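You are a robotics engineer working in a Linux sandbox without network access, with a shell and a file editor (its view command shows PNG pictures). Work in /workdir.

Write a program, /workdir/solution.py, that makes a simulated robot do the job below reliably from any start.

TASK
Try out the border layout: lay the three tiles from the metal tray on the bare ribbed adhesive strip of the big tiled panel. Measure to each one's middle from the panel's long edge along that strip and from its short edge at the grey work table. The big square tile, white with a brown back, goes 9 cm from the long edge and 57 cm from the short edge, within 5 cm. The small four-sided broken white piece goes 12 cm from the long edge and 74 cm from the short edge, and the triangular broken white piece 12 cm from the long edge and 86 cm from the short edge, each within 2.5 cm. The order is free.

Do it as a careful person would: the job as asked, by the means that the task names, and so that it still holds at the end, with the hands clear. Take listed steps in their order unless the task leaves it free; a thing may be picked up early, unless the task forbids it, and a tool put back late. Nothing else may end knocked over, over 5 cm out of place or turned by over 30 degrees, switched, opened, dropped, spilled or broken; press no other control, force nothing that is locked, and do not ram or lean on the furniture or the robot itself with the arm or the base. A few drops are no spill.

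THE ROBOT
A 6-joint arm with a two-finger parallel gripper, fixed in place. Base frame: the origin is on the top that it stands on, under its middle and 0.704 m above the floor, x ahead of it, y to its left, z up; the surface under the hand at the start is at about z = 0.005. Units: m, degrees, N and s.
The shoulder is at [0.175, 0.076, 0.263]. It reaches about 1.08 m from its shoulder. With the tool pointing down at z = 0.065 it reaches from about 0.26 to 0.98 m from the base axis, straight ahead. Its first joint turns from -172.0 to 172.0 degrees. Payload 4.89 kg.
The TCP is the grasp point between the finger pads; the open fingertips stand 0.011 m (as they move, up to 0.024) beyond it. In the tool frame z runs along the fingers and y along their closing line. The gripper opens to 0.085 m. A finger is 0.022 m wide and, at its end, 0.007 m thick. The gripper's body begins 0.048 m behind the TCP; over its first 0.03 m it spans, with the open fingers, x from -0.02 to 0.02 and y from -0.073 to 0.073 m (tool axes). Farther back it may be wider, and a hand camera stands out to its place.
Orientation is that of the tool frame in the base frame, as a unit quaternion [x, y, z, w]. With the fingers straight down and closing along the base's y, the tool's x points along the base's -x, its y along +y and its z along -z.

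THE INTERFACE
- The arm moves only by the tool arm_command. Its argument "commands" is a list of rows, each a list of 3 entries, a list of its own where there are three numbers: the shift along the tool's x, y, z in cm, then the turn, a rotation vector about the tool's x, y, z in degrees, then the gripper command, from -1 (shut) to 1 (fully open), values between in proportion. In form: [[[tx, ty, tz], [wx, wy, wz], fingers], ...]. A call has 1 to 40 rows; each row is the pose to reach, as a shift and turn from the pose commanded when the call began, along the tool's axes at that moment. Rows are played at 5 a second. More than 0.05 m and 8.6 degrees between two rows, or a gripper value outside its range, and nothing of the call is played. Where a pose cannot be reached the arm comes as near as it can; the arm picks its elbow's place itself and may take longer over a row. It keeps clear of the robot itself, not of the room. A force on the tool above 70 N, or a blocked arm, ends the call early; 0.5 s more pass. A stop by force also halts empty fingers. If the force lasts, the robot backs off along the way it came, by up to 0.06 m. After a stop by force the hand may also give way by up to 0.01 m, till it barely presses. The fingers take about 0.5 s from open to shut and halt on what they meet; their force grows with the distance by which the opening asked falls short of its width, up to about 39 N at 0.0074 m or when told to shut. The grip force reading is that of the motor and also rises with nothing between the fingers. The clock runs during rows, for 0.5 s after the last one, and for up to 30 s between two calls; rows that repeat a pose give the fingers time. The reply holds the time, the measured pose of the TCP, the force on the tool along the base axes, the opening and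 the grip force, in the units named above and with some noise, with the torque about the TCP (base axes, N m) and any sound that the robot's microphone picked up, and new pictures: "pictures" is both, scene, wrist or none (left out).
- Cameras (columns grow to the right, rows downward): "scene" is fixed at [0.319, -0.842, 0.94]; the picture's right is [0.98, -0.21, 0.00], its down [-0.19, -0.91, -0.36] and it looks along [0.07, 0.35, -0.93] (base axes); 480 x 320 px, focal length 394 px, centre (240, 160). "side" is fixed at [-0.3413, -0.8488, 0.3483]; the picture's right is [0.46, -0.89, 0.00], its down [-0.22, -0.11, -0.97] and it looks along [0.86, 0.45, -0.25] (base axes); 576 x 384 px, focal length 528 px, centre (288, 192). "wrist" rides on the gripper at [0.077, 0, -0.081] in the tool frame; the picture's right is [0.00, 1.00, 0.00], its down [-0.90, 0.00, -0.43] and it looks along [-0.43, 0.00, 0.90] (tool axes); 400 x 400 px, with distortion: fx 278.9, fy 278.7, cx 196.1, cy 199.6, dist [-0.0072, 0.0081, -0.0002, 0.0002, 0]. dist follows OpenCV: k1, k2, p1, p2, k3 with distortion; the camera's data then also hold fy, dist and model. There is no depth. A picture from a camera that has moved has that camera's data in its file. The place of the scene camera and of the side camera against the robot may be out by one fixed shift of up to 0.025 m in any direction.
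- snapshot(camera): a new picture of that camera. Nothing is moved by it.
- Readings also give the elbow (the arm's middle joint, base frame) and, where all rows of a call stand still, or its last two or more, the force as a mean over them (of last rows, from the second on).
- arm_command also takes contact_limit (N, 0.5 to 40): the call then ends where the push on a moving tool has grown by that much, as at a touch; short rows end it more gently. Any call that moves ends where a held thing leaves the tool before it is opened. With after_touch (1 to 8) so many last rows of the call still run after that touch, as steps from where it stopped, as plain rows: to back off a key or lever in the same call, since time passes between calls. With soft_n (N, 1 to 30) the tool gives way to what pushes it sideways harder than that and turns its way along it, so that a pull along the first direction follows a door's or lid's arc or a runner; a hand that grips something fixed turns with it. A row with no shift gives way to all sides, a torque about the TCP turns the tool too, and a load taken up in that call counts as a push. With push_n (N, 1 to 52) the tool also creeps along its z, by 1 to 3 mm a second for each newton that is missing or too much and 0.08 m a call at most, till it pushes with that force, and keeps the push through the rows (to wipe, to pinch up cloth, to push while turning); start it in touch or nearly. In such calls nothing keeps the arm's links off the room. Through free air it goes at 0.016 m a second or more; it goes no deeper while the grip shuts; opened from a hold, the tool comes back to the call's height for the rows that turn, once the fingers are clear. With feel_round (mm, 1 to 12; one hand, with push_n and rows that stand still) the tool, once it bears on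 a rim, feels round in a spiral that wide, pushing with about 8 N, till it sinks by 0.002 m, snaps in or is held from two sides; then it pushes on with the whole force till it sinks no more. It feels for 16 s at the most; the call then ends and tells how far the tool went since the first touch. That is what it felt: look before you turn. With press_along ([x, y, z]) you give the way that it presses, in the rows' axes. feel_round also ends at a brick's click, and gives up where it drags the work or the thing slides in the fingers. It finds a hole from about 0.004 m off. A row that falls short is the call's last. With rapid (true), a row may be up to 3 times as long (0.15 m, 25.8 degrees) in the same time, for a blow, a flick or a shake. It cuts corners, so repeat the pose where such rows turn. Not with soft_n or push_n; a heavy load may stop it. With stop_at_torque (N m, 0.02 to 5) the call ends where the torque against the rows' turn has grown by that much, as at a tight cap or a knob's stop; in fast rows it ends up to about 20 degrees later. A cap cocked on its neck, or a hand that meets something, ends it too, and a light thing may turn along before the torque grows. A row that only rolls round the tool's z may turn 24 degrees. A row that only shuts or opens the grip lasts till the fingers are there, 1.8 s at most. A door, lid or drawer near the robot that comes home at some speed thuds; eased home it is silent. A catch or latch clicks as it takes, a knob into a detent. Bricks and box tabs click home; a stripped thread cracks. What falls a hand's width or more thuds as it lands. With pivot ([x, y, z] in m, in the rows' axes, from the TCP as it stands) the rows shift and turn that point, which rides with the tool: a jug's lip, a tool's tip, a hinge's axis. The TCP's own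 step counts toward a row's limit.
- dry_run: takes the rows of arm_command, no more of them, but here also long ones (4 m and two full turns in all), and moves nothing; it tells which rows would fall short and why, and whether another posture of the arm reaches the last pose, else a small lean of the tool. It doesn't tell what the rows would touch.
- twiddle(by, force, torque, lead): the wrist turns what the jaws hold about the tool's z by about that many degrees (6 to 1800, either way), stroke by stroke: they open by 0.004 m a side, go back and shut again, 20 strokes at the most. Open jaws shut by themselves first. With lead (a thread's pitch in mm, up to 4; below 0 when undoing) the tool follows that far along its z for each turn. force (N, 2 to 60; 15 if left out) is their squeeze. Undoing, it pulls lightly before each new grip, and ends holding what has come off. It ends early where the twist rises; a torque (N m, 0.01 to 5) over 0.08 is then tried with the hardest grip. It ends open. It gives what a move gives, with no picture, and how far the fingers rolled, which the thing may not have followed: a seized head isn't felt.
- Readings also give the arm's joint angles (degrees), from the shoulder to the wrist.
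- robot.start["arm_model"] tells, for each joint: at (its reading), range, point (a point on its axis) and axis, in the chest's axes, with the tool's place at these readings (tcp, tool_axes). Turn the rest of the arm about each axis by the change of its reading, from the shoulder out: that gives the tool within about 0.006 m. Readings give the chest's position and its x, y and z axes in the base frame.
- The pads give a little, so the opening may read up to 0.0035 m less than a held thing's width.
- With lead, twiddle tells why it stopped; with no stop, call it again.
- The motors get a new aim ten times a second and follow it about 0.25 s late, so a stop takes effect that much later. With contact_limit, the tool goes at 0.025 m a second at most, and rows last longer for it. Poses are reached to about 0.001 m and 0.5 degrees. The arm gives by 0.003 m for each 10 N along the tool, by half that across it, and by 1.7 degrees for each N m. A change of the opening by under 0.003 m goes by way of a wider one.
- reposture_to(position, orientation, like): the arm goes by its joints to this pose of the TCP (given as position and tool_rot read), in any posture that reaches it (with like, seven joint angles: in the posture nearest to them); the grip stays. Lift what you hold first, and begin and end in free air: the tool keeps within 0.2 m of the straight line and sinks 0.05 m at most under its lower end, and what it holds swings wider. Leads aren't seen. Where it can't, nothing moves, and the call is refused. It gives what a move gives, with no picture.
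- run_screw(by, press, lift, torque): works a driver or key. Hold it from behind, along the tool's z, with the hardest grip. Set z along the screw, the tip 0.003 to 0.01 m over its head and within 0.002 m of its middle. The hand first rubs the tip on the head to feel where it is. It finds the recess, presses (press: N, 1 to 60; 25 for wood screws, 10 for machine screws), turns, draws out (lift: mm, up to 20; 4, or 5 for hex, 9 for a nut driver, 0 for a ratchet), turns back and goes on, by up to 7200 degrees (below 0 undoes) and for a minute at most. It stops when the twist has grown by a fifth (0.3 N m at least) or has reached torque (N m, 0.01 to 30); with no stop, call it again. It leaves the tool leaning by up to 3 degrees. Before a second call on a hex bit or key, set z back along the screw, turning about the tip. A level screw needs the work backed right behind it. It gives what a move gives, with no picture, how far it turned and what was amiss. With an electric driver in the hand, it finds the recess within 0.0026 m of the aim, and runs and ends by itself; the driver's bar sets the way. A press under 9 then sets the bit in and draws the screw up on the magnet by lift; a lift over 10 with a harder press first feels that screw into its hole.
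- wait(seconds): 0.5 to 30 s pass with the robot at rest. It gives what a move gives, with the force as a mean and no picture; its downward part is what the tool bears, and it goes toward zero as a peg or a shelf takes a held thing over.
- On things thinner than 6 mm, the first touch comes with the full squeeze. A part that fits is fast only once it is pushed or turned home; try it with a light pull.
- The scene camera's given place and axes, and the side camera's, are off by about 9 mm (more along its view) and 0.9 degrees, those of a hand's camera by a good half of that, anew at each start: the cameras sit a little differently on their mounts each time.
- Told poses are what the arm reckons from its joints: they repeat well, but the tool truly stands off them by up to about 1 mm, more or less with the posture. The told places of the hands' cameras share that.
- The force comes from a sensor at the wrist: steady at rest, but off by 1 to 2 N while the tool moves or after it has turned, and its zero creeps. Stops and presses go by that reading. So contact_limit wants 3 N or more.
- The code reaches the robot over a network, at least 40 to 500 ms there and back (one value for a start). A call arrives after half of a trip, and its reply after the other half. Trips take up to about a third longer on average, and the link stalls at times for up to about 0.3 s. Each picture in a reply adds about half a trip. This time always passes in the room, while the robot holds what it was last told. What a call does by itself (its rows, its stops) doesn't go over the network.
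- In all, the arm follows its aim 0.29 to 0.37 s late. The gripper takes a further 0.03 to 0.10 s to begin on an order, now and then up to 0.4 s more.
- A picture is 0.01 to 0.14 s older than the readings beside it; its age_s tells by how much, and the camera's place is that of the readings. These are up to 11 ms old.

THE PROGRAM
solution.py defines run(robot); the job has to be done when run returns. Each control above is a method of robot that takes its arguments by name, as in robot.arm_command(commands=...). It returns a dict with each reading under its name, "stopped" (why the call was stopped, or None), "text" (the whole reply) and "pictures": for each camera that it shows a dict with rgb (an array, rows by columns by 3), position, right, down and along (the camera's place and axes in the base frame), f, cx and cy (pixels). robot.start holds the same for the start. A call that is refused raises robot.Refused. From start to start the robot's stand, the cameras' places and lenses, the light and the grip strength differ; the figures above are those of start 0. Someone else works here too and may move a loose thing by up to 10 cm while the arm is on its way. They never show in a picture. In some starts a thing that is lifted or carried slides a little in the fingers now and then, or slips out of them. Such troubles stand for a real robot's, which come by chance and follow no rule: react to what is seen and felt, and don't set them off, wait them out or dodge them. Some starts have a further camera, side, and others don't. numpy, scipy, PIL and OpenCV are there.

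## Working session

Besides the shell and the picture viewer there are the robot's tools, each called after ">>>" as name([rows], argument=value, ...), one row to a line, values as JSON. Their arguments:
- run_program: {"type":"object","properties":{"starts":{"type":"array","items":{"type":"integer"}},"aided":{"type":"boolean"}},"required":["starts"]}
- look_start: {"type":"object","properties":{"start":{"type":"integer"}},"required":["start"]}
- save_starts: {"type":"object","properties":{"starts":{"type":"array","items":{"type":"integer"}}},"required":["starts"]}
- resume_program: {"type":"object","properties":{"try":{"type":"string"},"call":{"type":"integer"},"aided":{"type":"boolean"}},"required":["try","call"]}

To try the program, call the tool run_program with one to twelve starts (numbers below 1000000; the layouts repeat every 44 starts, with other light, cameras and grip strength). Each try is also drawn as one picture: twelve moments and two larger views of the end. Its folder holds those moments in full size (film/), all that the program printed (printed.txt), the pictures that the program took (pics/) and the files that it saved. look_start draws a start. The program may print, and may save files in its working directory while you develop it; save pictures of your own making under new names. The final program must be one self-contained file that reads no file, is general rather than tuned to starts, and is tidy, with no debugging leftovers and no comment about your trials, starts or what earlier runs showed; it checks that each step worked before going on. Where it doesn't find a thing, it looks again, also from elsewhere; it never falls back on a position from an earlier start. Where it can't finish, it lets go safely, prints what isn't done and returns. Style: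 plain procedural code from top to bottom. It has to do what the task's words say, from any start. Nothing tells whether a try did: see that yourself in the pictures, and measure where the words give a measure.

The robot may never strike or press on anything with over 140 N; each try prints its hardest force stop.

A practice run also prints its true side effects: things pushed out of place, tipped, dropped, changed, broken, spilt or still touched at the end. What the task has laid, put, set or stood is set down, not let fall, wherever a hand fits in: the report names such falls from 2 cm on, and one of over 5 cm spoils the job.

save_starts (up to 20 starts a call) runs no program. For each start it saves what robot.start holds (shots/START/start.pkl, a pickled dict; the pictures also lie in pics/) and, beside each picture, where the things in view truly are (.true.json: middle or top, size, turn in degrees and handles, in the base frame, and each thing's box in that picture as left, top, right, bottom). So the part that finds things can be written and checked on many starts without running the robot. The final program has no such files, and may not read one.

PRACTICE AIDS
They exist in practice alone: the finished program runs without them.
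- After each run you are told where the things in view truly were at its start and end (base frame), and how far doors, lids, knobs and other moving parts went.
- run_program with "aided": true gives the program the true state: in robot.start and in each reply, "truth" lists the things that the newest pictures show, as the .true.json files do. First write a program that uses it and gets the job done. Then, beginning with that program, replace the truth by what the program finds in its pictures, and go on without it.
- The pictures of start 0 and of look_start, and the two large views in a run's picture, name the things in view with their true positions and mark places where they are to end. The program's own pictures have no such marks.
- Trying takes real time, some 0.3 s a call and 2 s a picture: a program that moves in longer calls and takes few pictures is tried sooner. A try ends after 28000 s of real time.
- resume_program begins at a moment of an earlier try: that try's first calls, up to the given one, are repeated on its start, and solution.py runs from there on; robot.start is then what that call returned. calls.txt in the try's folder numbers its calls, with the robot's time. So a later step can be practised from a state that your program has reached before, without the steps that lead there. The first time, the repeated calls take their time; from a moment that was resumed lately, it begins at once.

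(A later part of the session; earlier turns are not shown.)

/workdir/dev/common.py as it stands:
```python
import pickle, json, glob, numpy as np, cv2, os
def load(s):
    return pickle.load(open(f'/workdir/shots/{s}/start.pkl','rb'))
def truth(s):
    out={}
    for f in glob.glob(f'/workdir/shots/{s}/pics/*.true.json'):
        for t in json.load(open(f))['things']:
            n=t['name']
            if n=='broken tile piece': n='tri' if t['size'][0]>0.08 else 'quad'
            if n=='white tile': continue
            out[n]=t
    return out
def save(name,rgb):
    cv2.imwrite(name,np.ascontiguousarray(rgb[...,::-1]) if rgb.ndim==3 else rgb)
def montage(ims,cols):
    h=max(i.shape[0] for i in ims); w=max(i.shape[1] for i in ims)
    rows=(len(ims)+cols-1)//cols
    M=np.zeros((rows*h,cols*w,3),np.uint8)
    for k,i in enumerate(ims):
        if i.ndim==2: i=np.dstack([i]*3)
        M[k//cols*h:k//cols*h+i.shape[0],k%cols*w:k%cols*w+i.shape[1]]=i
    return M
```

View /workdir/runs/002_start1/pics/000_scene.png

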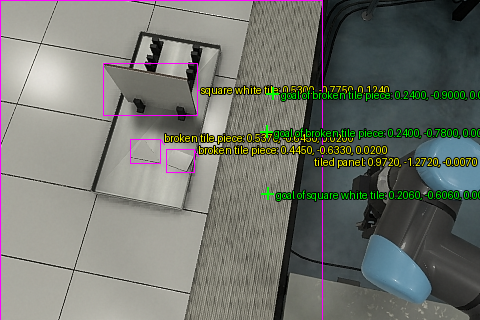

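```bash
cd /workdir/dev; cat > t2.py <<'E'
from common import *
for cam in ['scene','side','wrist']:
    save(f'm_{cam}.png',montage([load(s)['pictures'][cam]['rgb'] for s in range(12)],3 if cam!='wrist' else 4))
for s in range(20):
    d=load(s)
    for c in d['pictures']:
        p=d['pictures'][c]; print(s,c,p['position'],p['along'],p['f'],p['cx'],p['cy'],p['rgb'].shape,p.get('dist'))
print(truth(5)); 
for s in range(60):
    T=truth(s)
    if 'tiling sponge' in T: print(s,T['tiling sponge'],T['tiled panel']); break
E
python3 t2.py
```

```text
0 scene [ 0.319 -0.842  0.94 ] [ 0.0744  0.3511 -0.9334] 394.0 240.0 160.0 (320, 480, 3) None
0 wrist [ 0.4004 -0.3875  0.3847] [ 4.297e-01 -4.000e-04 -9.030e-01] 278.9 196.1 199.6 (400, 400, 3) [-0.0072  0.0081 -0.0002  0.0002  0.    ]
0 side [-0.3413 -0.8488  0.3483] [ 0.8587  0.4485 -0.2481] 527.5 288.0 192.0 (384, 576, 3) None
1 scene [ 0.2541 -0.4125  0.934 ] [ 0.0506 -0.2708 -0.9613] 348.0 240.0 160.0 (320, 480, 3) None
1 wrist [-0.0554 -0.5605  0.3609] [ 0.4291 -0.002  -0.9032] 278.9 196.1 199.6 (400, 400, 3) [-0.0072  0.0081 -0.0002  0.0002  0.    ]
1 side [ 0.9599 -0.3116  0.5048] [-0.7806 -0.4156 -0.4668] 519.9 288.0 192.0 (384, 576, 3) None
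2 scene [ 0.4311 -0.4203  0.9955] [-0.2201 -0.2614 -0.9398] 332.1 240.0 160.0 (320, 480, 3) None
2 wrist [-0.232  -0.7601  0.3639] [ 4.301e-01  2.000e-04 -9.028e-01] 278.9 196.1 199.6 (400, 400, 3) [-0.0072  0.0081 -0.0002  0.0002  0.    ]
2 side [0.8427 0.4222 0.3607] [-0.4616 -0.8722 -0.1619] 527.5 288.0 192.0 (384, 576, 3) None
3 scene [ 0.2866 -0.3657  0.9368] [ 0.0286 -0.2224 -0.9745] 345.1 240.0 160.0 (320, 480, 3) None
3 wrist [-0.0732 -0.5632  0.3656] [ 0.4313  0.0011 -0.9022] 278.9 196.1 199.6 (400, 400, 3) [-0.0072  0.0081 -0.0002  0.0002  0.    ]
3 side [0.6507 0.1215 0.4033] [-0.4037 -0.8607 -0.3103] 485.6 288.0 192.0 (384, 576, 3) None
4 scene [ 0.3626 -0.4691  1.0056] [-0.0983 -0.2352 -0.967 ] 355.2 240.0 160.0 (320, 480, 3) None
4 wrist [-0.1965 -0.7664  0.4419] [ 4.303e-01  6.000e-04 -9.027e-01] 278.9 196.1 199.6 (400, 400, 3) [-0.0072  0.0081 -0.0002  0.0002  0.    ]
4 side [0.6031 0.0841 0.4265] [-0.3726 -0.8738 -0.3125] 527.5 288.0 192.0 (384, 576, 3) None
5 scene [ 0.2502 -0.4431  0.9731] [ 0.0649 -0.1441 -0.9874] 322.4 240.0 160.0 (320, 480, 3) None
5 wrist [ 0.3465 -0.3486  0.4276] [ 4.300e-01  5.000e-04 -9.028e-01] 278.9 196.1 199.6 (400, 400, 3) [-0.0072  0.0081 -0.0002  0.0002  0.    ]
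5 side [ 1.0428 -0.9012  0.4696] [-0.8487  0.3583 -0.3889] 527.5 288.0 192.0 (384, 576, 3) None
6 scene [ 0.3061 -0.3095  0.9295] [ 0.0187 -0.307  -0.9515] 367.3 240.0 160.0 (320, 480, 3) None
6 wrist [-0.0476 -0.56    0.3823] [ 4.298e-01 -1.000e-04 -9.029e-01] 278.9 196.1 199.6 (400, 400, 3) [-0.0072  0.0081 -0.0002  0.0002  0.    ]
6 side [ 1.0905 -0.5144  0.445 ] [-0.9113 -0.0355 -0.4102] 495.3 288.0 192.0 (384, 576, 3) None
7 scene [ 0.2664 -0.589   0.9866] [ 0.0183 -0.0224 -0.9996] 314.3 240.0 160.0 (320, 480, 3) None
7 wrist [ 0.3116 -0.4113  0.4087] [ 4.335e-01 -3.000e-04 -9.011e-01] 278.9 196.1 199.6 (400, 400, 3) [-0.0072  0.0081 -0.0002  0.0002  0.    ]
7 side [ 1.0269 -0.3156  0.486 ] [-0.8024 -0.4262 -0.4177] 527.5 288.0 192.0 (384, 576, 3) None
8 scene [ 0.4883 -0.575   0.9483] [-0.242  -0.0081 -0.9702] 294.7 240.0 160.0 (320, 480, 3) None
8 wrist [-0.0781 -0.5797  0.3894] [ 4.305e-01 -6.000e-04 -9.026e-01] 278.9 196.1 199.6 (400, 400, 3) [-0.0072  0.0081 -0.0002  0.0002  0.    ]
8 side [-0.2926 -1.0508  0.3675] [ 0.7245  0.6344 -0.2696] 527.5 288.0 192.0 (384, 576, 3) None
9 scene [ 0.5671 -0.5057  0.9514] [-0.3091 -0.0323 -0.9505] 283.6 240.0 160.0 (320, 480, 3) None
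9 wrist [-0.0222 -0.6338  0.4415] [ 4.317e-01 -1.000e-04 -9.020e-01] 278.9 196.1 199.6 (400, 400, 3) [-0.0072  0.0081 -0.0002  0.0002  0.    ]
9 side [-0.3151 -0.9059  0.3706] [ 0.8106  0.5184 -0.2724] 527.5 288.0 192.0 (384, 576, 3) None
10 scene [ 0.6641 -0.6561  0.9319] [-0.3894  0.0111 -0.921 ] 363.6 240.0 160.0 (320, 480, 3) None
10 wrist [ 0.0419 -0.5255  0.4151] [ 0.4309 -0.0012 -0.9024] 278.9 196.1 199.6 (400, 400, 3) [-0.0072  0.0081 -0.0002  0.0002  0.    ]
10 side [ 0.9975 -0.2112  0.4066] [-0.7955 -0.519  -0.3128] 527.5 288.0 192.0 (384, 576, 3) None
11 scene [ 0.6206 -0.5849  0.9344] [-0.3391  0.0555 -0.9391] 325.6 240.0 160.0 (320, 480, 3) None
11 wrist [ 0.4727 -0.3008  0.4382] [ 0.4303  0.     -0.9027] 278.9 196.1 199.6 (400, 400, 3) [-0.0072  0.0081 -0.0002  0.0002  0.    ]
11 side [ 1.4145 -0.4903  0.5997] [-0.9198 -0.0402 -0.3902] 527.5 288.0 192.0 (384, 576, 3) None
12 scene [ 0.4017 -0.2447  0.9059] [-0.1071 -0.4161 -0.903 ] 410.3 240.0 160.0 (320, 480, 3) None
12 wrist [-0.0722 -0.4564  0.3879] [ 0.4305  0.0016 -0.9026] 278.9 196.1 199.6 (400, 400, 3) [-0.0072  0.0081 -0.0002  0.0002  0.    ]
12 side [0.6211 0.1093 0.4983] [-0.3622 -0.8284 -0.4273] 491.2 288.0 192.0 (384, 576, 3) None
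13 scene [ 0.1549 -0.6288  0.9818] [ 0.2531  0.0848 -0.9637] 376.0 240.0 160.0 (320, 480, 3) None
13 wrist [ 0.4126 -0.1739  0.4084] [ 0.4311  0.0015 -0.9023] 278.9 196.1 199.6 (400, 400, 3) [-0.0072  0.0081 -0.0002  0.0002  0.    ]
13 side [ 0.9549 -0.05    0.4733] [-0.7096 -0.6084 -0.3554] 527.5 288.0 192.0 (384, 576, 3) None
14 scene [ 0.2762 -0.4102  1.3068] [ 0.0495 -0.1314 -0.9901] 439.6 240.0 160.0 (320, 480, 3) None
14 wrist [-0.0624 -0.5557  0.4313] [ 0.4304  0.     -0.9026] 278.9 196.1 199.6 (400, 400, 3) [-0.0072  0.0081 -0.0002  0.0002  0.    ]
14 side [ 1.0027 -0.2878  0.423 ] [-0.8433 -0.3977 -0.3614] 520.2 288.0 192.0 (384, 576, 3) None
15 scene [ 0.1136 -0.5323  0.947 ] [ 0.3214 -0.0279 -0.9465] 351.2 240.0 160.0 (320, 480, 3) None
15 wrist [ 0.288  -0.3156  0.4274] [ 0.4296  0.0036 -0.903 ] 278.9 196.1 199.6 (400, 400, 3) [-0.0072  0.0081 -0.0002  0.0002  0.    ]
15 side [-0.2615 -0.9273  0.4788] [ 0.7337  0.5463 -0.4041] 527.5 288.0 192.0 (384, 576, 3) None
16 scene [ 0.1449 -0.8869  0.9262] [ 0.1982  0.3226 -0.9256] 374.5 240.0 160.0 (320, 480, 3) None
16 wrist [ 0.1475 -0.4525  0.396 ] [ 0.4298 -0.0022 -0.9029] 278.9 196.1 199.6 (400, 400, 3) [-0.0072  0.0081 -0.0002  0.0002  0.    ]
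16 side [ 1.0355 -0.2564  0.3734] [-0.8406 -0.4698 -0.2694] 527.5 288.0 192.0 (384, 576, 3) None
17 scene [ 0.4333 -0.8258  0.9286] [-0.1649  0.3392 -0.9262] 343.9 240.0 160.0 (320, 480, 3) None
17 wrist [-0.0676 -0.5603  0.3529] [ 4.294e-01  8.000e-04 -9.031e-01] 278.9 196.1 199.6 (400, 400, 3) [-0.0072  0.0081 -0.0002  0.0002  0.    ]
17 side [ 0.9461 -0.2052  0.4465] [-0.7741 -0.4953 -0.3942] 527.5 288.0 192.0 (384, 576, 3) None
18 scene [ 0.5766 -0.8008  0.936 ] [-0.2833  0.3094 -0.9078] 323.5 240.0 160.0 (320, 480, 3) None
18 wrist [ 0.0664 -0.6227  0.3466] [ 4.305e-01 -6.000e-04 -9.026e-01] 278.9 196.1 199.6 (400, 400, 3) [-0.0072  0.0081 -0.0002  0.0002  0.    ]
18 side [ 1.0662 -0.1331  0.3401] [-0.8286 -0.5125 -0.2254] 527.5 288.0 192.0 (384, 576, 3) None
19 scene [ 0.4511 -0.9844  1.288 ] [-0.0946  0.3357 -0.9372] 439.6 240.0 160.0 (320, 480, 3) None
19 wrist [ 0.1964 -0.5378  0.3866] [ 4.298e-01 -2.000e-04 -9.029e-01] 278.9 196.1 199.6 (400, 400, 3) [-0.0072  0.0081 -0.0002  0.0002  0.    ]
19 side [0.7537 0.0051 0.4465] [-0.5358 -0.7718 -0.3423] 527.5 288.0 192.0 (384, 576, 3) None
{'square white tile': {'name': 'square white tile', 'centre': [0.53, -0.725, 0.124], 'size': [0.199, 0.199, 0.008], 'yaw': -99.0, 'tilt': 90, 'foot_top_z': [0.024, 0.223], 'box': [142, 54, 219, 112]}, 'third border spot on the panel': {'name': 'third border spot on the panel', 'top': [0.236, -0.556, 0.005], 'size': [0.2, 0.2], 'yaw': -180.0}, 'tri': {'name': 'broken tile piece', 'centre': [0.537, -0.595, 0.02], 'size': [0.085, 0.06, 0.008], 'yaw': 180.0, 'tilt': 0, 'foot_top_z': [0.016, 0.024], 'box': [152, 123, 177, 149]}, 'tiled panel': {'name': 'tiled panel', 'centre': [0.973, -1.222, -0.007], 'size': [1.695, 2.456, 0.022], 'yaw': -180.0, 'tilt': 0, 'foot_top_z': [-0.018, 0.005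], 'box': [0, 0, 372, 318]}, 'quad': {'name': 'broken tile piece', 'centre': [0.445, -0.583, 0.02], 'size': [0.07, 0.055, 0.008], 'yaw': 180.0, 'tilt': 0, 'foot_top_z': [0.016, 0.024], 'box': [182, 139, 207, 162]}, 'tile behind the corner tile': {'name': 'tile behind the corner tile', 'centre': [0.491, -0.354, 0.008], 'size': [0.3, 0.199, 0.008], 'yaw': -180.0, 'tilt': 0, 'foot_top_z': [0.005, 0.012], 'box': [93, 165, 208, 268]}, 'front right corner tile': {'name': 'front right corner tile', 'centre': [0.491, -0.152, 0.008], 'size': [0.3, 0.199, 0.008], 'yaw': -180.0, 'tilt': 0, 'foot_top_z': [0.005, 0.012], 'box': [102, 250, 178, 293]}}
13 {'name': 'tiling sponge', 'centre': [0.425, 0.07, 0.023], 'corners': [[0.368, 0.02, 0.038], [0.495, 0.043, 0.038], [0.482, 0.12, 0.007], [0.355, 0.097, 0.038]], 'top_z': 0.045, 'box': [0, 55, 53, 112]} {'name': 'tiled panel', 'centre': [0.973, -1.272, -0.007], 'size': [1.695, 2.456, 0.022], 'yaw': -180.0, 'tilt': 0, 'foot_top_z': [-0.018, 0.005], 'box': [22, 0, 480, 320]}
```

View /workdir/dev/m_scene.png

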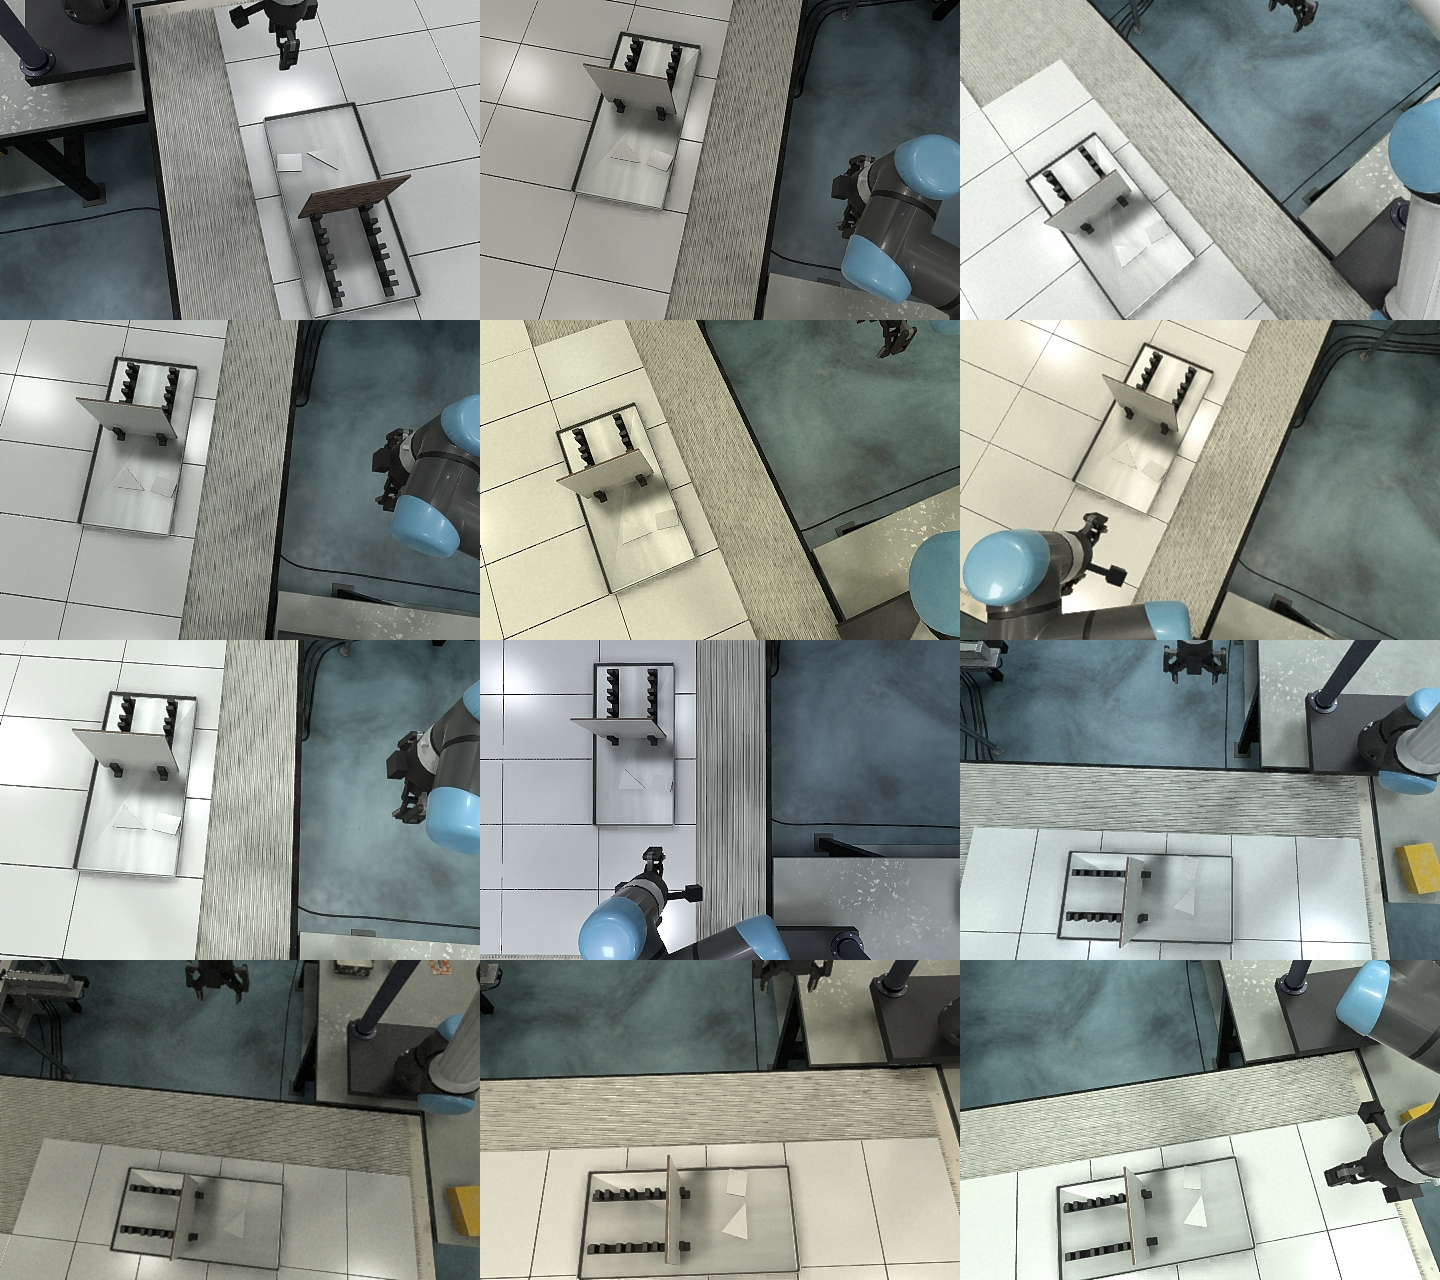

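View /workdir/dev/m_side.png

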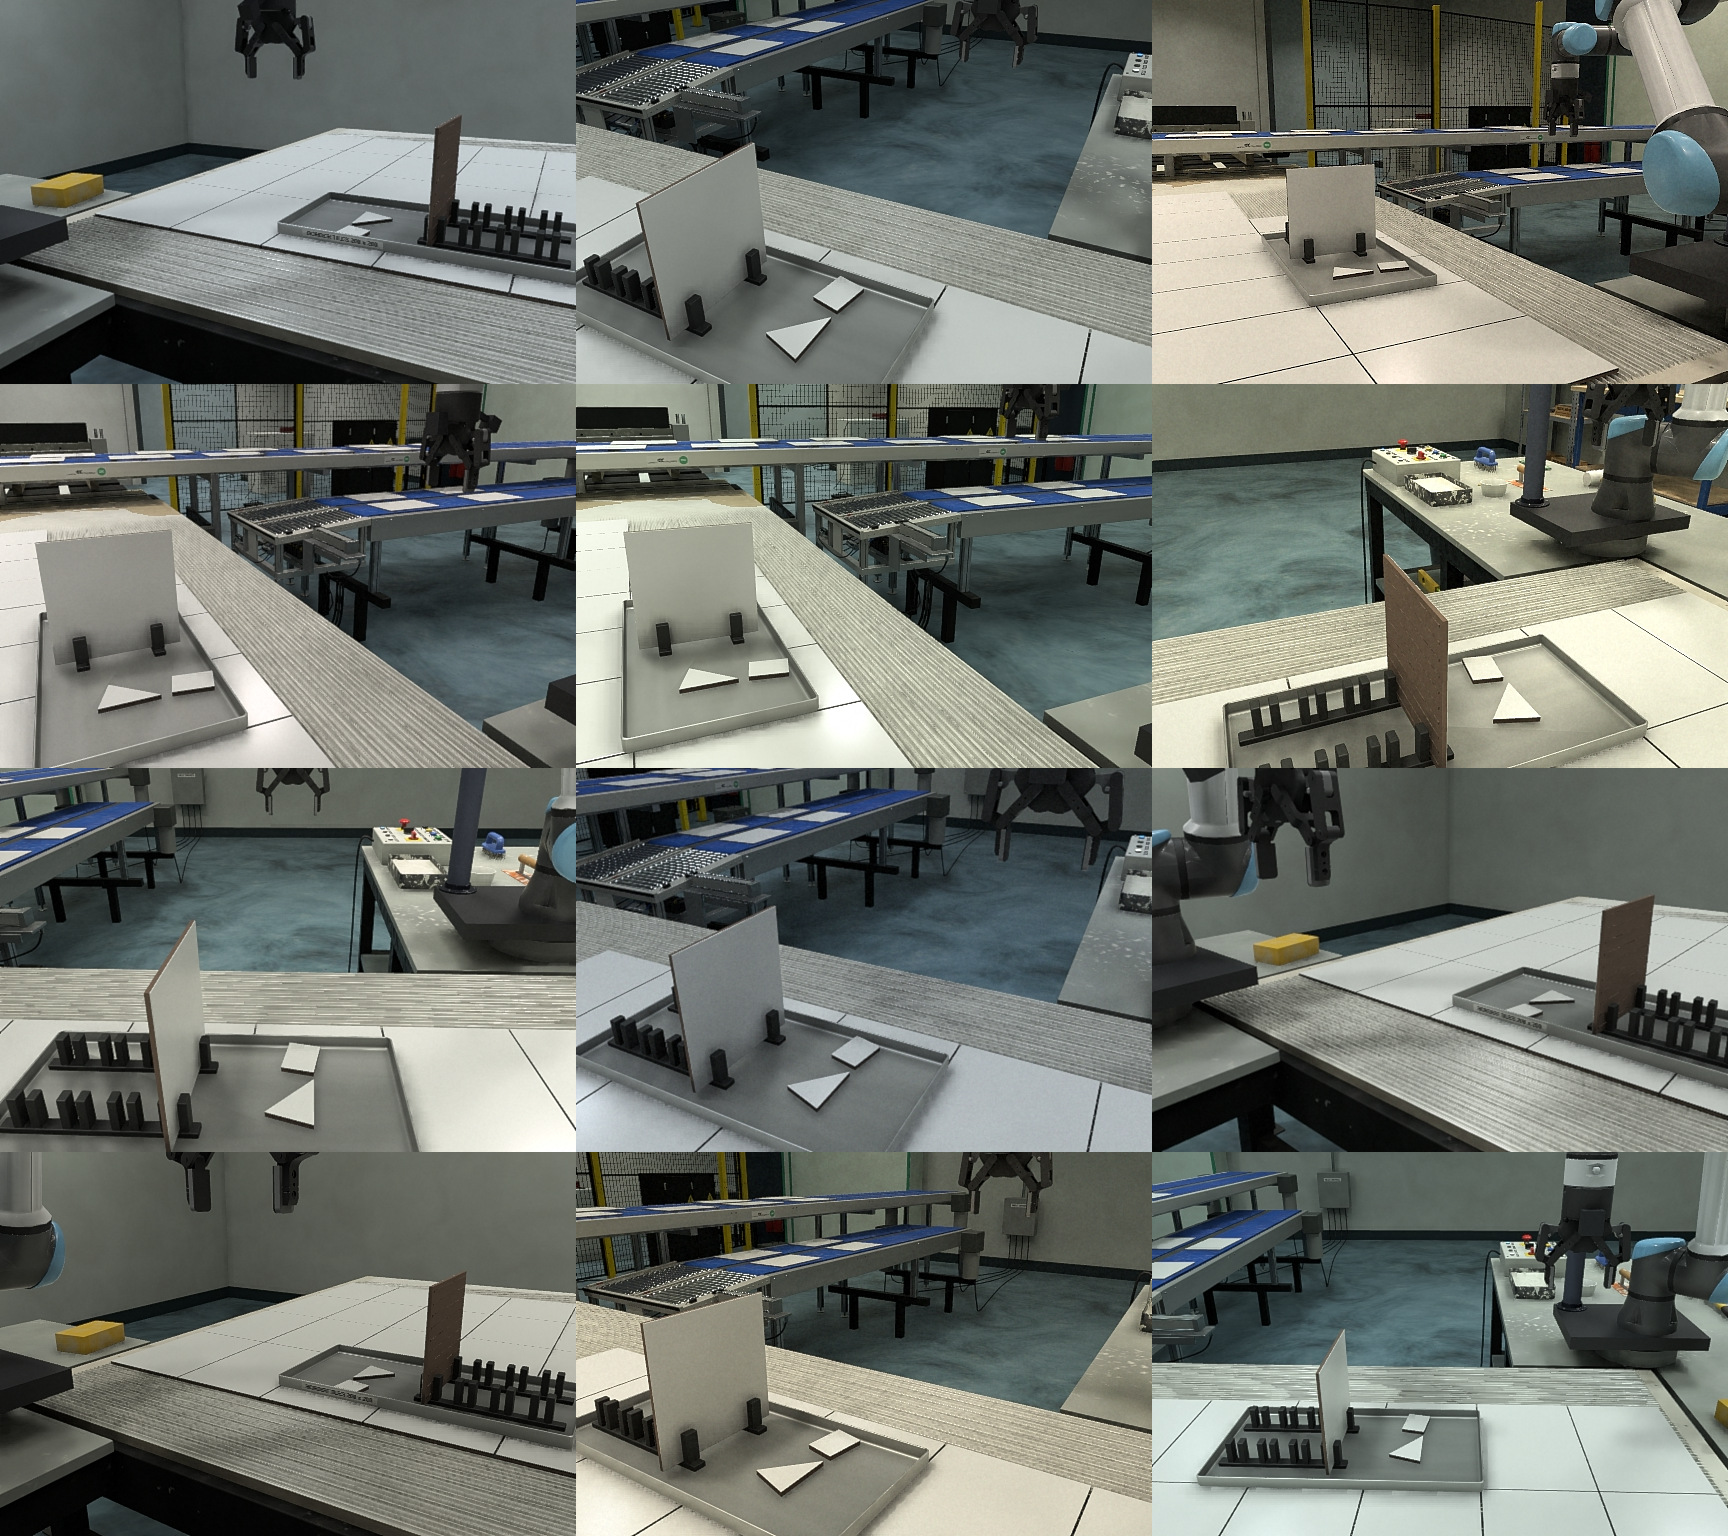

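View /workdir/dev/m_wrist.png

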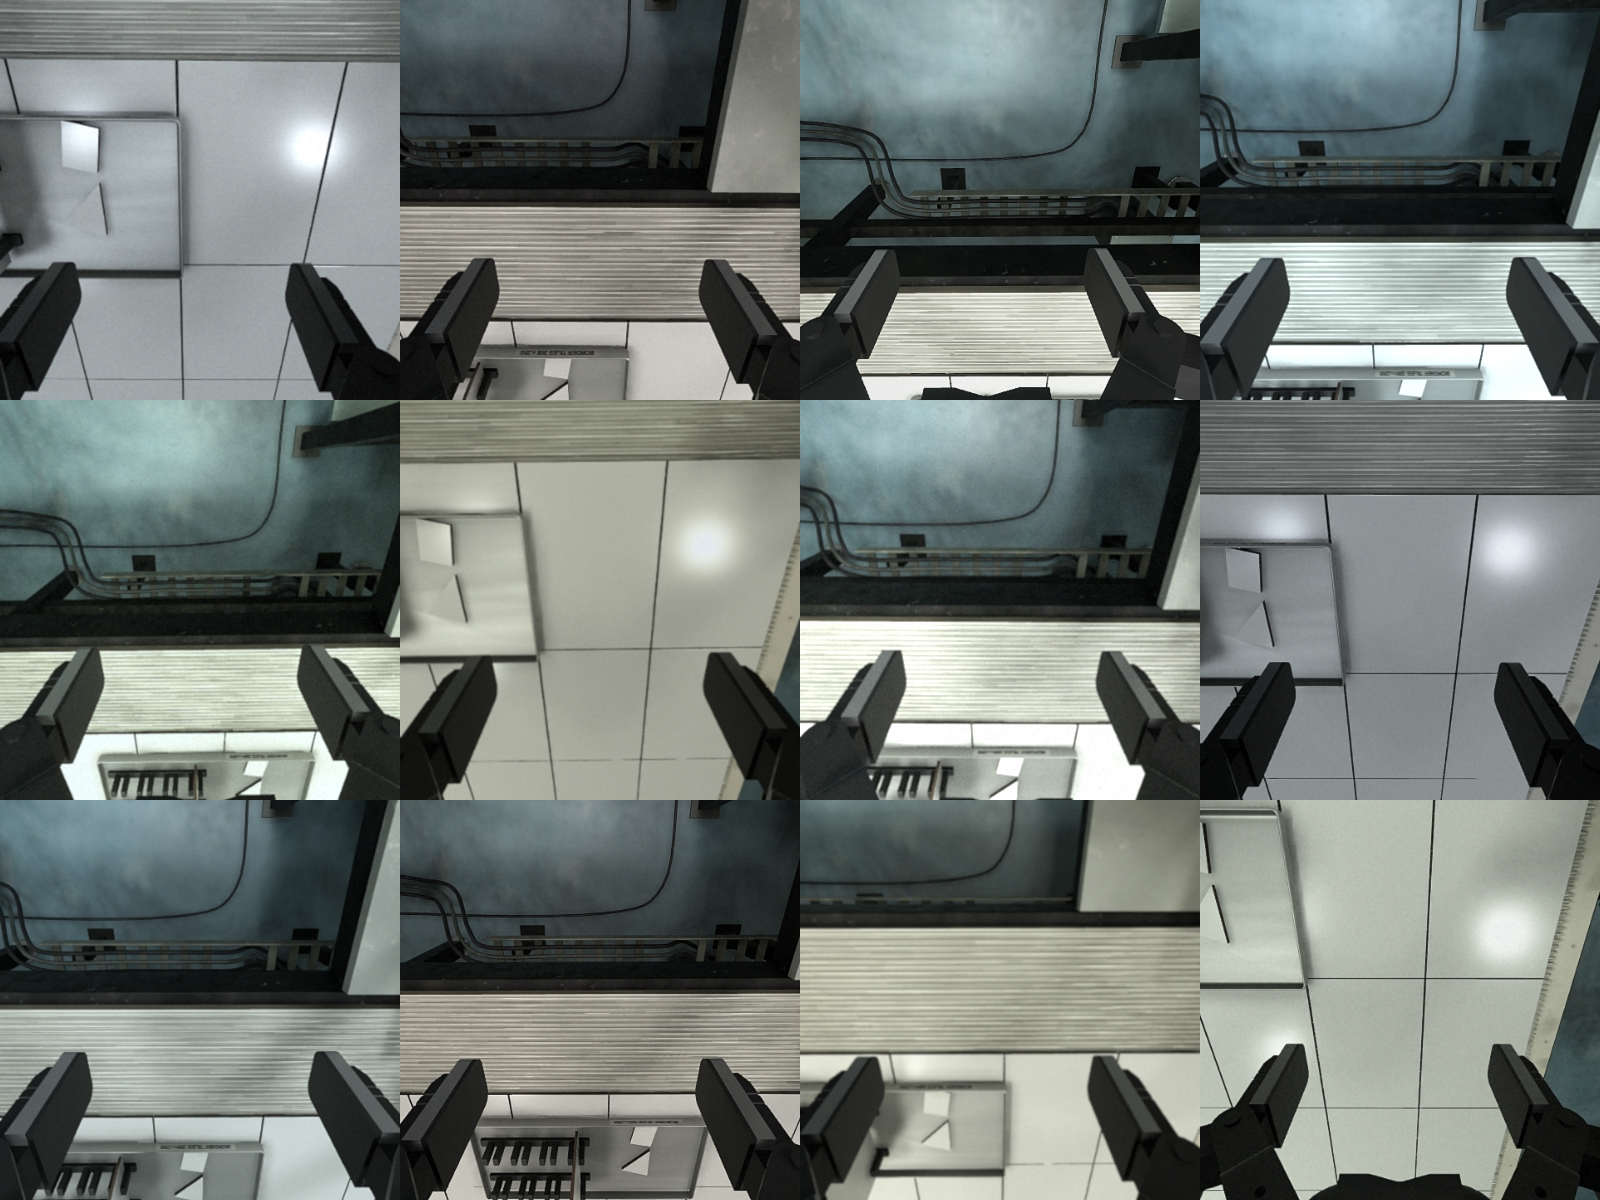

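```bash
cd /workdir/dev; cat > kin.py <<'E'
from common import *
from scipy.spatial.transform import Rotation as Rot, Slerp
M=load(0)['arm_model']; CH=np.array([0,0,0.263])
def fk(q,pts=False):
    R=np.eye(3); t=np.zeros(3); P=[]
    for i in range(7):
        a=np.array(M['axis'][i]); p=np.array(M['point'][i])
        P.append(R@p+t+CH)
        if not a.any(): continue
        Ri=Rot.from_rotvec(a/np.linalg.norm(a)*np.radians(q[i]-M['at'][i])).as_matrix()
        t=t+R@(p-Ri@p); R=R@Ri
    out=(R@np.array(M['tcp'])+t+CH, R@np.array(M['tool_axes']).T)
    return out+(P,) if pts else out
def ik(p,R,q):
    q=np.array(q,float)
    for it in range(100):
        p0,R0=fk(q); e=np.r_[p-p0,Rot.from_matrix(R@R0.T).as_rotvec()]
        if np.linalg.norm(e)<1e-6: break
        J=np.zeros((6,7))
        for i in range(7):
            d=q.copy(); d[i]+=0.01; p1,R1=fk(d); J[:,i]=np.r_[p1-p0,Rot.from_matrix(R1@R0.T).as_rotvec()]/0.01
        s=np.linalg.lstsq(J,e,rcond=None)[0]; s*=min(1,10/np.abs(s).max()); q+=s
    return q,np.linalg.norm(e)
DOWN=np.diag([-1.,1,-1])
def rz(a): return Rot.from_euler('z',a,degrees=True).as_matrix()
def ry(a): return Rot.from_euler('y',a,degrees=True).as_matrix()
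def rx(a): return Rot.from_euler('x',a,degrees=True).as_matrix()
def path(ws,q,n=6):
    p0,R0=fk(q)
    for p,R in ws:
        S=Slerp([0,1],Rot.from_matrix([R0,R]))
        for u in np.linspace(0,1,n+1)[1:]:
            q,e=ik(p0+(np.array(p)-p0)*u,S(u).as_matrix(),q)
        print(np.round(p,3),q.round(0),round(e,4),[x.round(2).tolist() for x in fk(q,True)[2][3:6]])
        p0,R0=np.array(p),R
    return q
if __name__=='__main__':
  for cx,cy in [(0.175,0.056),(0.125,-0.044)]:
    path([([cx+.405,cy-.731,.3],DOWN),([cx+.405,cy-.731,.2],DOWN),([cx+.18,cy-.562,.27],rz(-90)@DOWN),([cx+.18,cy-.562,.19],rz(-90)@DOWN),
     ([cx+.05,cy-.562,.14],ry(-45)@rz(-90)@DOWN),([cx,cy-.562,.01],ry(-90)@rz(-90)@DOWN),([cx-.08,cy-.562,.01],ry(-90)@rz(-90)@DOWN)],M['at'])
    path([([cx+.115,cy-.856,.1],DOWN),([cx+.115,cy-.856,.35],DOWN),([cx+.405,cy-.731,.4],DOWN),([cx+.2,cy-.1,.25],DOWN),([cx+.25,cy-.1,.25],rz(180)@DOWN)],M['at'])
E
python3 kin.py
cat > ../solution.py <<'E'
import pickle, time
import numpy as np
from scipy.spatial.transform import Rotation as Rot, Slerp
DOWN=np.diag([-1.,1,-1])
def rot(ax,a): return Rot.from_euler(ax,a,degrees=True).as_matrix()
S={}
LOG=[]
def note(r,tag):
    S['r']=r
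    print(tag,r['clock'],r['position'],'F',r['force'],'T',r['wrist_torque'],'open',r['opening'],r['gripper_force'],r['joint angles'],r['stopped'])
    if r.get('pictures'): LOG.append((tag,r))
def go(robot,p,R,grip=None,tag='',step=0.04,turn=7,**kw):
    p0,R0=S['p'],S['R']
    if grip is not None: S['g']=grip
    d=R0.T@(np.array(p)-p0); w=Rot.from_matrix(R0.T@R).as_rotvec(degrees=True)
    n=max(1,int(np.ceil(max(np.linalg.norm(d)/step,np.linalg.norm(w)/turn))))
    rows=[[(d*100*k/n).tolist(),(w*k/n).tolist(),S['g']] for k in range(1,n+1)]
    if kw.get('pictures'): rows+=rows[-1:]*2
    r=robot.arm_command(commands=rows,**kw)
    S['p'],S['R']=np.array(p,float),R
    if r['stopped']: S['p'],S['R']=np.array(r['position']),Rot.from_quat(r['tool_rot']).as_matrix()
    note(r,tag); return r
def run(robot):
    r=robot.start
    S.update(p=np.array(r['position']),R=Rot.from_quat(r['tool_rot']).as_matrix(),g=1)
    print(r['truth'])
    T=r['truth']['things'] if isinstance(r['truth'],dict) else r['truth']
    P=[t for t in T if t['name']=='tiled panel'][0]
    c=np.array([P['centre'][0]-P['size'][0]/2,P['centre'][1]+P['size'][1]/2,0])
    r=go(robot,c+[.15,-.6,.3],DOWN,tag='a',pictures='wrist'); print(r['text'])
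    go(robot,c+[.25,-.6,.12],DOWN,tag='b',pictures='wrist')
    go(robot,c+[.36,-.595,.10],DOWN,tag='c',pictures='wrist')
    go(robot,c+[.36,-.5,.12],rot('z',-90)@DOWN,tag='d',pictures='wrist')
    go(robot,c+[.2,-.45,.2],DOWN,tag='d2',pictures='wrist')
    go(robot,c+[.2,-.3,.2],rot('z',90)@DOWN,tag='e',pictures='wrist')
    go(robot,c+[.25,-.12,.15],rot('z',120)@DOWN,tag='f',pictures='wrist')
    go(robot,c+[.2,-.45,.2],DOWN,tag='g')
    go(robot,c+[0,-.56,.12],rot('z',-90)@DOWN,tag='h',pictures='wrist')
    go(robot,c+[-.1,-.56,.1],rot('y',-45)@rot('z',-90)@DOWN,tag='i',pictures='wrist')
    r=go(robot,c+[-.1,-.56,.01],rot('y',-90)@rot('z',-90)@DOWN,tag='j',pictures='both'); print(r['pictures'].keys())
    go(robot,c+[-.1,-.56,-.005],S['R'],grip=-1,tag='k',pictures='wrist')
    for z in [-.005,-.02,-.04]:
        go(robot,c+[-.07,-.56,z],rot('y',-90)@rot('z',-90)@DOWN,tag='l')
        r=go(robot,c+[0,-.56,z],S['R'],tag='touch',step=.004,contact_limit=4); print(r['text'])
        go(robot,c+[-.07,-.56,z],S['R'],tag='l')
    go(robot,c+[-.07,-.56,.1],S['R'],tag='l')
    go(robot,c+[.1,-.56,.1],rot('z',-90)@DOWN,tag='l')
    go(robot,c+[.1,-.56,.05],rot('z',-90)@DOWN,tag='l')
    r=go(robot,c+[.1,-.56,.0],rot('z',-90)@DOWN,tag='touch',step=.003,contact_limit=4); print(r['text'])
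    go(robot,c+[.1,-.56,.1],rot('z',-90)@DOWN,tag='l')
    r=robot.snapshot(camera='side'); print(r.keys(), r['text']); LOG.append(('side',r))
    pickle.dump(LOG,open('log.pkl','wb'))
E
```

```text
[ 0.58  -0.675  0.3  ] [-61.  56.   0.  28.  84.  90. -61.] 0.0 [[0.23, -0.31, 0.5], [0.42, -0.65, 0.54], [0.53, -0.59, 0.54]]
[ 0.58  -0.675  0.2  ] [-61.  56.   0.  42.  98.  90. -61.] 0.0 [[0.24, -0.31, 0.5], [0.42, -0.65, 0.44], [0.53, -0.59, 0.44]]
[ 0.355 -0.506  0.27 ] [-73.  15.  -0.  99. 114.  90.  17.] 0.0 [[0.1, -0.11, 0.67], [0.2, -0.45, 0.51], [0.33, -0.41, 0.51]]
[ 0.355 -0.506  0.19 ] [-73.  21.  -0. 105. 126.  90.  17.] 0.0 [[0.11, -0.14, 0.66], [0.2, -0.45, 0.43], [0.33, -0.41, 0.43]]
[ 0.225 -0.506  0.14 ] [-106.   22.   -0.  122.  129.   47.  -22.] 0.0 [[0.02, -0.16, 0.66], [-0.04, -0.38, 0.34], [0.08, -0.41, 0.34]]
[ 0.175 -0.506  0.01 ] [-119.   60.   -0.  100.   70.   29.  -90.] 0.0 [[-0.11, -0.32, 0.48], [-0.18, -0.44, 0.11], [-0.07, -0.51, 0.11]]
[ 0.095 -0.506  0.01 ] [-126.   61.   -0.   95.   66.   36.  -90.] 0.0 [[-0.16, -0.3, 0.47], [-0.25, -0.43, 0.11], [-0.15, -0.51, 0.11]]
[ 0.29 -0.8   0.1 ] [-83.  58.   0.  55. 112.  90. -83.] 0.0 [[0.11, -0.36, 0.49], [0.15, -0.72, 0.34], [0.28, -0.7, 0.34]]
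[ 0.29 -0.8   0.35] [-83.  52.   0.  28.  80.  90. -83.] 0.0 [[0.11, -0.33, 0.52], [0.15, -0.72, 0.59], [0.28, -0.7, 0.59]]
[ 0.58  -0.675  0.4  ] [-61.  64.   0.  -1.  62.  90. -61.] 0.018 [[0.25, -0.33, 0.45], [0.41, -0.64, 0.63], [0.53, -0.57, 0.63]]
[ 0.375 -0.044  0.25 ] [ -33.  102.    0. -138.  -35.   90.  -33.] 0.0 [[0.41, -0.22, 0.17], [0.22, -0.1, 0.49], [0.29, 0.01, 0.49]]
[ 0.425 -0.044  0.25 ] [ -28.  107.    0. -132.  -25.   90. -208.] 0.0 [[0.42, -0.19, 0.14], [0.28, -0.11, 0.49], [0.34, 0.0, 0.49]]
[ 0.53  -0.775  0.3  ] [-67.  75.   0.  -9.  66.  90. -67.] 0.0269 [[0.23, -0.38, 0.37], [0.36, -0.71, 0.53], [0.48, -0.66, 0.53]]
[ 0.53  -0.775  0.2  ] [-67.  80.   0.  -5.  75.  90. -67.] 0.0 [[0.23, -0.38, 0.34], [0.37, -0.73, 0.44], [0.49, -0.68, 0.44]]
[ 0.305 -0.606  0.27 ] [-80. 106.   0. -87.  20.  90.  10.] 0.0 [[0.14, -0.4, 0.14], [0.16, -0.53, 0.51], [0.29, -0.51, 0.51]]
[ 0.305 -0.606  0.19 ] [-80. 116.   0. -92.  24.  90.  10.] 0.0 [[0.13, -0.37, 0.07], [0.16, -0.53, 0.43], [0.29, -0.51, 0.43]]
[ 0.175 -0.606  0.14 ] [-108.  130.    0. -104.    9.   48.  -25.] 0.0 [[-0.03, -0.31, -0.01], [-0.09, -0.48, 0.34], [0.03, -0.52, 0.34]]
[ 0.125 -0.606  0.01 ] [-119.  141.    0.  -78.  -27.   29.  -90.] 0.0 [[-0.06, -0.24, -0.07], [-0.23, -0.55, 0.11], [-0.12, -0.61, 0.11]]
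[ 0.045 -0.606  0.01 ] [-125.  138.    0.  -72.  -24.   35.  -90.] 0.0 [[-0.1, -0.24, -0.05], [-0.3, -0.53, 0.11], [-0.2, -0.61, 0.11]]
[ 0.24 -0.9   0.1 ] [-87.  78.   0.  13.  91.  90. -87.] 0.0 [[0.09, -0.42, 0.35], [0.11, -0.81, 0.34], [0.23, -0.8, 0.34]]
[ 0.24 -0.9   0.35] [-87.  67.   0.   1.  68.  90. -87.] 0.0578 [[0.09, -0.39, 0.43], [0.11, -0.76, 0.57], [0.23, -0.75, 0.57]]
[ 0.53  -0.775  0.4  ] [-67.  64.   0.   1.  65.  90. -67.] 0.0673 [[0.21, -0.35, 0.45], [0.35, -0.68, 0.61], [0.47, -0.63, 0.61]]
[ 0.325 -0.144  0.25 ] [-55. -27.   0. 139. 113.  90. -55.] 0.0 [[-0.04, 0.16, 0.64], [0.16, -0.14, 0.49], [0.27, -0.06, 0.49]]
[ 0.375 -0.144  0.25 ] [ -47.  -18.    0.  135.  117.   90. -227.] 0.0 [[-0.02, 0.1, 0.67], [0.21, -0.16, 0.49], [0.31, -0.07, 0.49]]
```

>>> run_program(starts=[0], aided=true)

```text
start 0: the program ran to its end; ended at 64 s after 27 calls; force stops 0; side effects: none; picture: runs/005_start0/film.png
truly, at the start (base frame, m): square white tile middle [0.58, -0.675, 0.124], turned -99.0 degrees; third border spot on the panel top [0.286, -0.506, 0.005], turned -180.0 degrees; broken tile piece middle [0.587, -0.545, 0.02], turned 180.0 degrees; tiled panel middle [1.023, -1.172, -0.007], turned -180.0 degrees; broken tile piece middle [0.495, -0.533, 0.02], turned 180.0 degrees; tile behind the corner tile middle [0.541, -0.304, 0.008], turned -180.0 degrees; white tile middle [0.541, -0.506, 0.008], turned -180.0 degrees; front right corner tile middle [0.541, -0.102, 0.008], turned -180.0 degrees; side tray middle [0.58, -0.65, 0.04], turned -90.0 degrees; white tile middle [0.541, -0.709, 0.008], turned 180.0 degrees
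truly, at the end (base frame, m): square white tile middle [0.58, -0.675, 0.124], turned -99.0 degrees; third border spot on the panel top [0.286, -0.506, 0.005], turned -180.0 degrees; broken tile piece middle [0.587, -0.545, 0.02], turned 180.0 degrees; tiled panel middle [1.023, -1.172, -0.007], turned -180.0 degrees; broken tile piece middle [0.495, -0.533, 0.02], turned 180.0 degrees; white tile middle [0.541, -0.506, 0.008], turned -180.0 degrees
ng as the tool got
l 48.8 [0.1057, -0.5035, -0.0197] F [0.4, 0.4, -0.1] T [0.01, 0.0, -0.08] open 0.0 31.2 [-125.6, 64.6, 0.0, 94.3, 68.4, 35.7, -90.6] None
l 49.9 [0.1055, -0.5038, -0.0398] F [0.1, 0.0, 0.3] T [0.0, 0.06, 0.01] open 0.0 31.6 [-125.6, 67.0, 0.0, 93.2, 70.2, 35.7, -89.6] None
touch 52.3 [0.129, -0.5039, -0.0402] F [-1.1, -0.2, -0.6] T [0.0, -0.1, -0.03] open 0.0 31.4 [-123.5, 66.6, 0.0, 94.7, 71.5, 33.6, -89.5] stopped in row 8: the force on the tool changed by as much as was asked; the commanded pose now lies on the row's line, as far along as the tool got
clock: 52.3
position: [0.129, -0.5039, -0.0402]
tool_rot: [0.502, 0.499, 0.501, 0.498]
force: [-1.1, -0.2, -0.6]
wrist_torque: [0.0, -0.1, -0.03]
opening: 0.0
gripper_force: 31.4
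joint angles: [-123.5, 66.6, 0.0, 94.7, 71.5, 33.6, -89.5]
elbow: [-0.1499, -0.3289, 0.4311]
joints allow a turn about the tool's z of: [260.0, -80.0]
chest position: [-0.0001, -0.0, 0.2629]
chest axes: [[1.0, 0.0, 0.0], [0.0, 1.0, 0.0], [0.0, 0.0, 1.0]]
stopped in row 8: the force on the tool changed by as much as was asked; the commanded pose now lies on the row's line, as far along as the tool got
l 53.4 [0.1055, -0.5038, -0.0396] F [0.1, 0.0, -0.5] T [0.01, -0.08, 0.0] open 0.0 31.3 [-125.6, 66.9, 0.0, 93.3, 70.3, 35.7, -89.5] None
l 55.1 [0.1057, -0.5036, 0.1007] F [-0.2, -0.3, -0.8] T [0.01, -0.13, 0.02] open 0.0 31.3 [-125.7, 49.5, 0.0, 99.9, 59.7, 35.6, -89.5] None
l 56.2 [0.1127, -0.5038, 0.1002] F [-0.3, 0.4, -0.2] T [-0.01, -0.03, -0.08] open 0.0 31.2 [-125.0, 46.9, 0.0, 102.7, 66.1, 35.1, -84.7] None
l 57.5 [0.1626, -0.5033, 0.0968] F [-0.3, -0.5, -0.2] T [0.0, -0.03, 0.06] open 0.0 31.9 [-120.3, 46.1, 0.0, 105.7, 69.4, 30.4, -83.6] None
touch 61.8 [0.2127, -0.5032, 0.0937] F [0.5, 0.3, 0.0] T [0.01, 0.0, -0.05] open 0.0 31.1 [-115.2, 45.6, 0.0, 108.2, 72.7, 25.4, -82.0] None
clock: 61.8
position: [0.2127, -0.5032, 0.0937]
tool_rot: [0.516, 0.516, 0.482, 0.484]
force: [0.5, 0.3, 0.0]
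wrist_torque: [0.01, 0.0, -0.05]
opening: 0.0
gripper_force: 31.1
joint angles: [-115.2, 45.6, 0.0, 108.2, 72.7, 25.4, -82.0]
elbow: [-0.063, -0.2781, 0.5599]
joints allow a turn about the tool's z of: [250.0, -90.0]
chest position: [-0.0001, -0.0, 0.2629]
chest axes: [[1.0, 0.0, 0.0], [0.0, 1.0, 0.0], [0.0, 0.0, 1.0]]
l 63.3 [0.1128, -0.5033, 0.1004] F [0.8, 0.1, 0.2] T [0.03, 0.03, -0.02] open 0.0 31.4 [-125.0, 46.8, 0.0, 102.8, 66.3, 35.0, -84.6] None
dict_keys(['stopped', 'text', 'taken', 'truth', 'pictures']) taken
```

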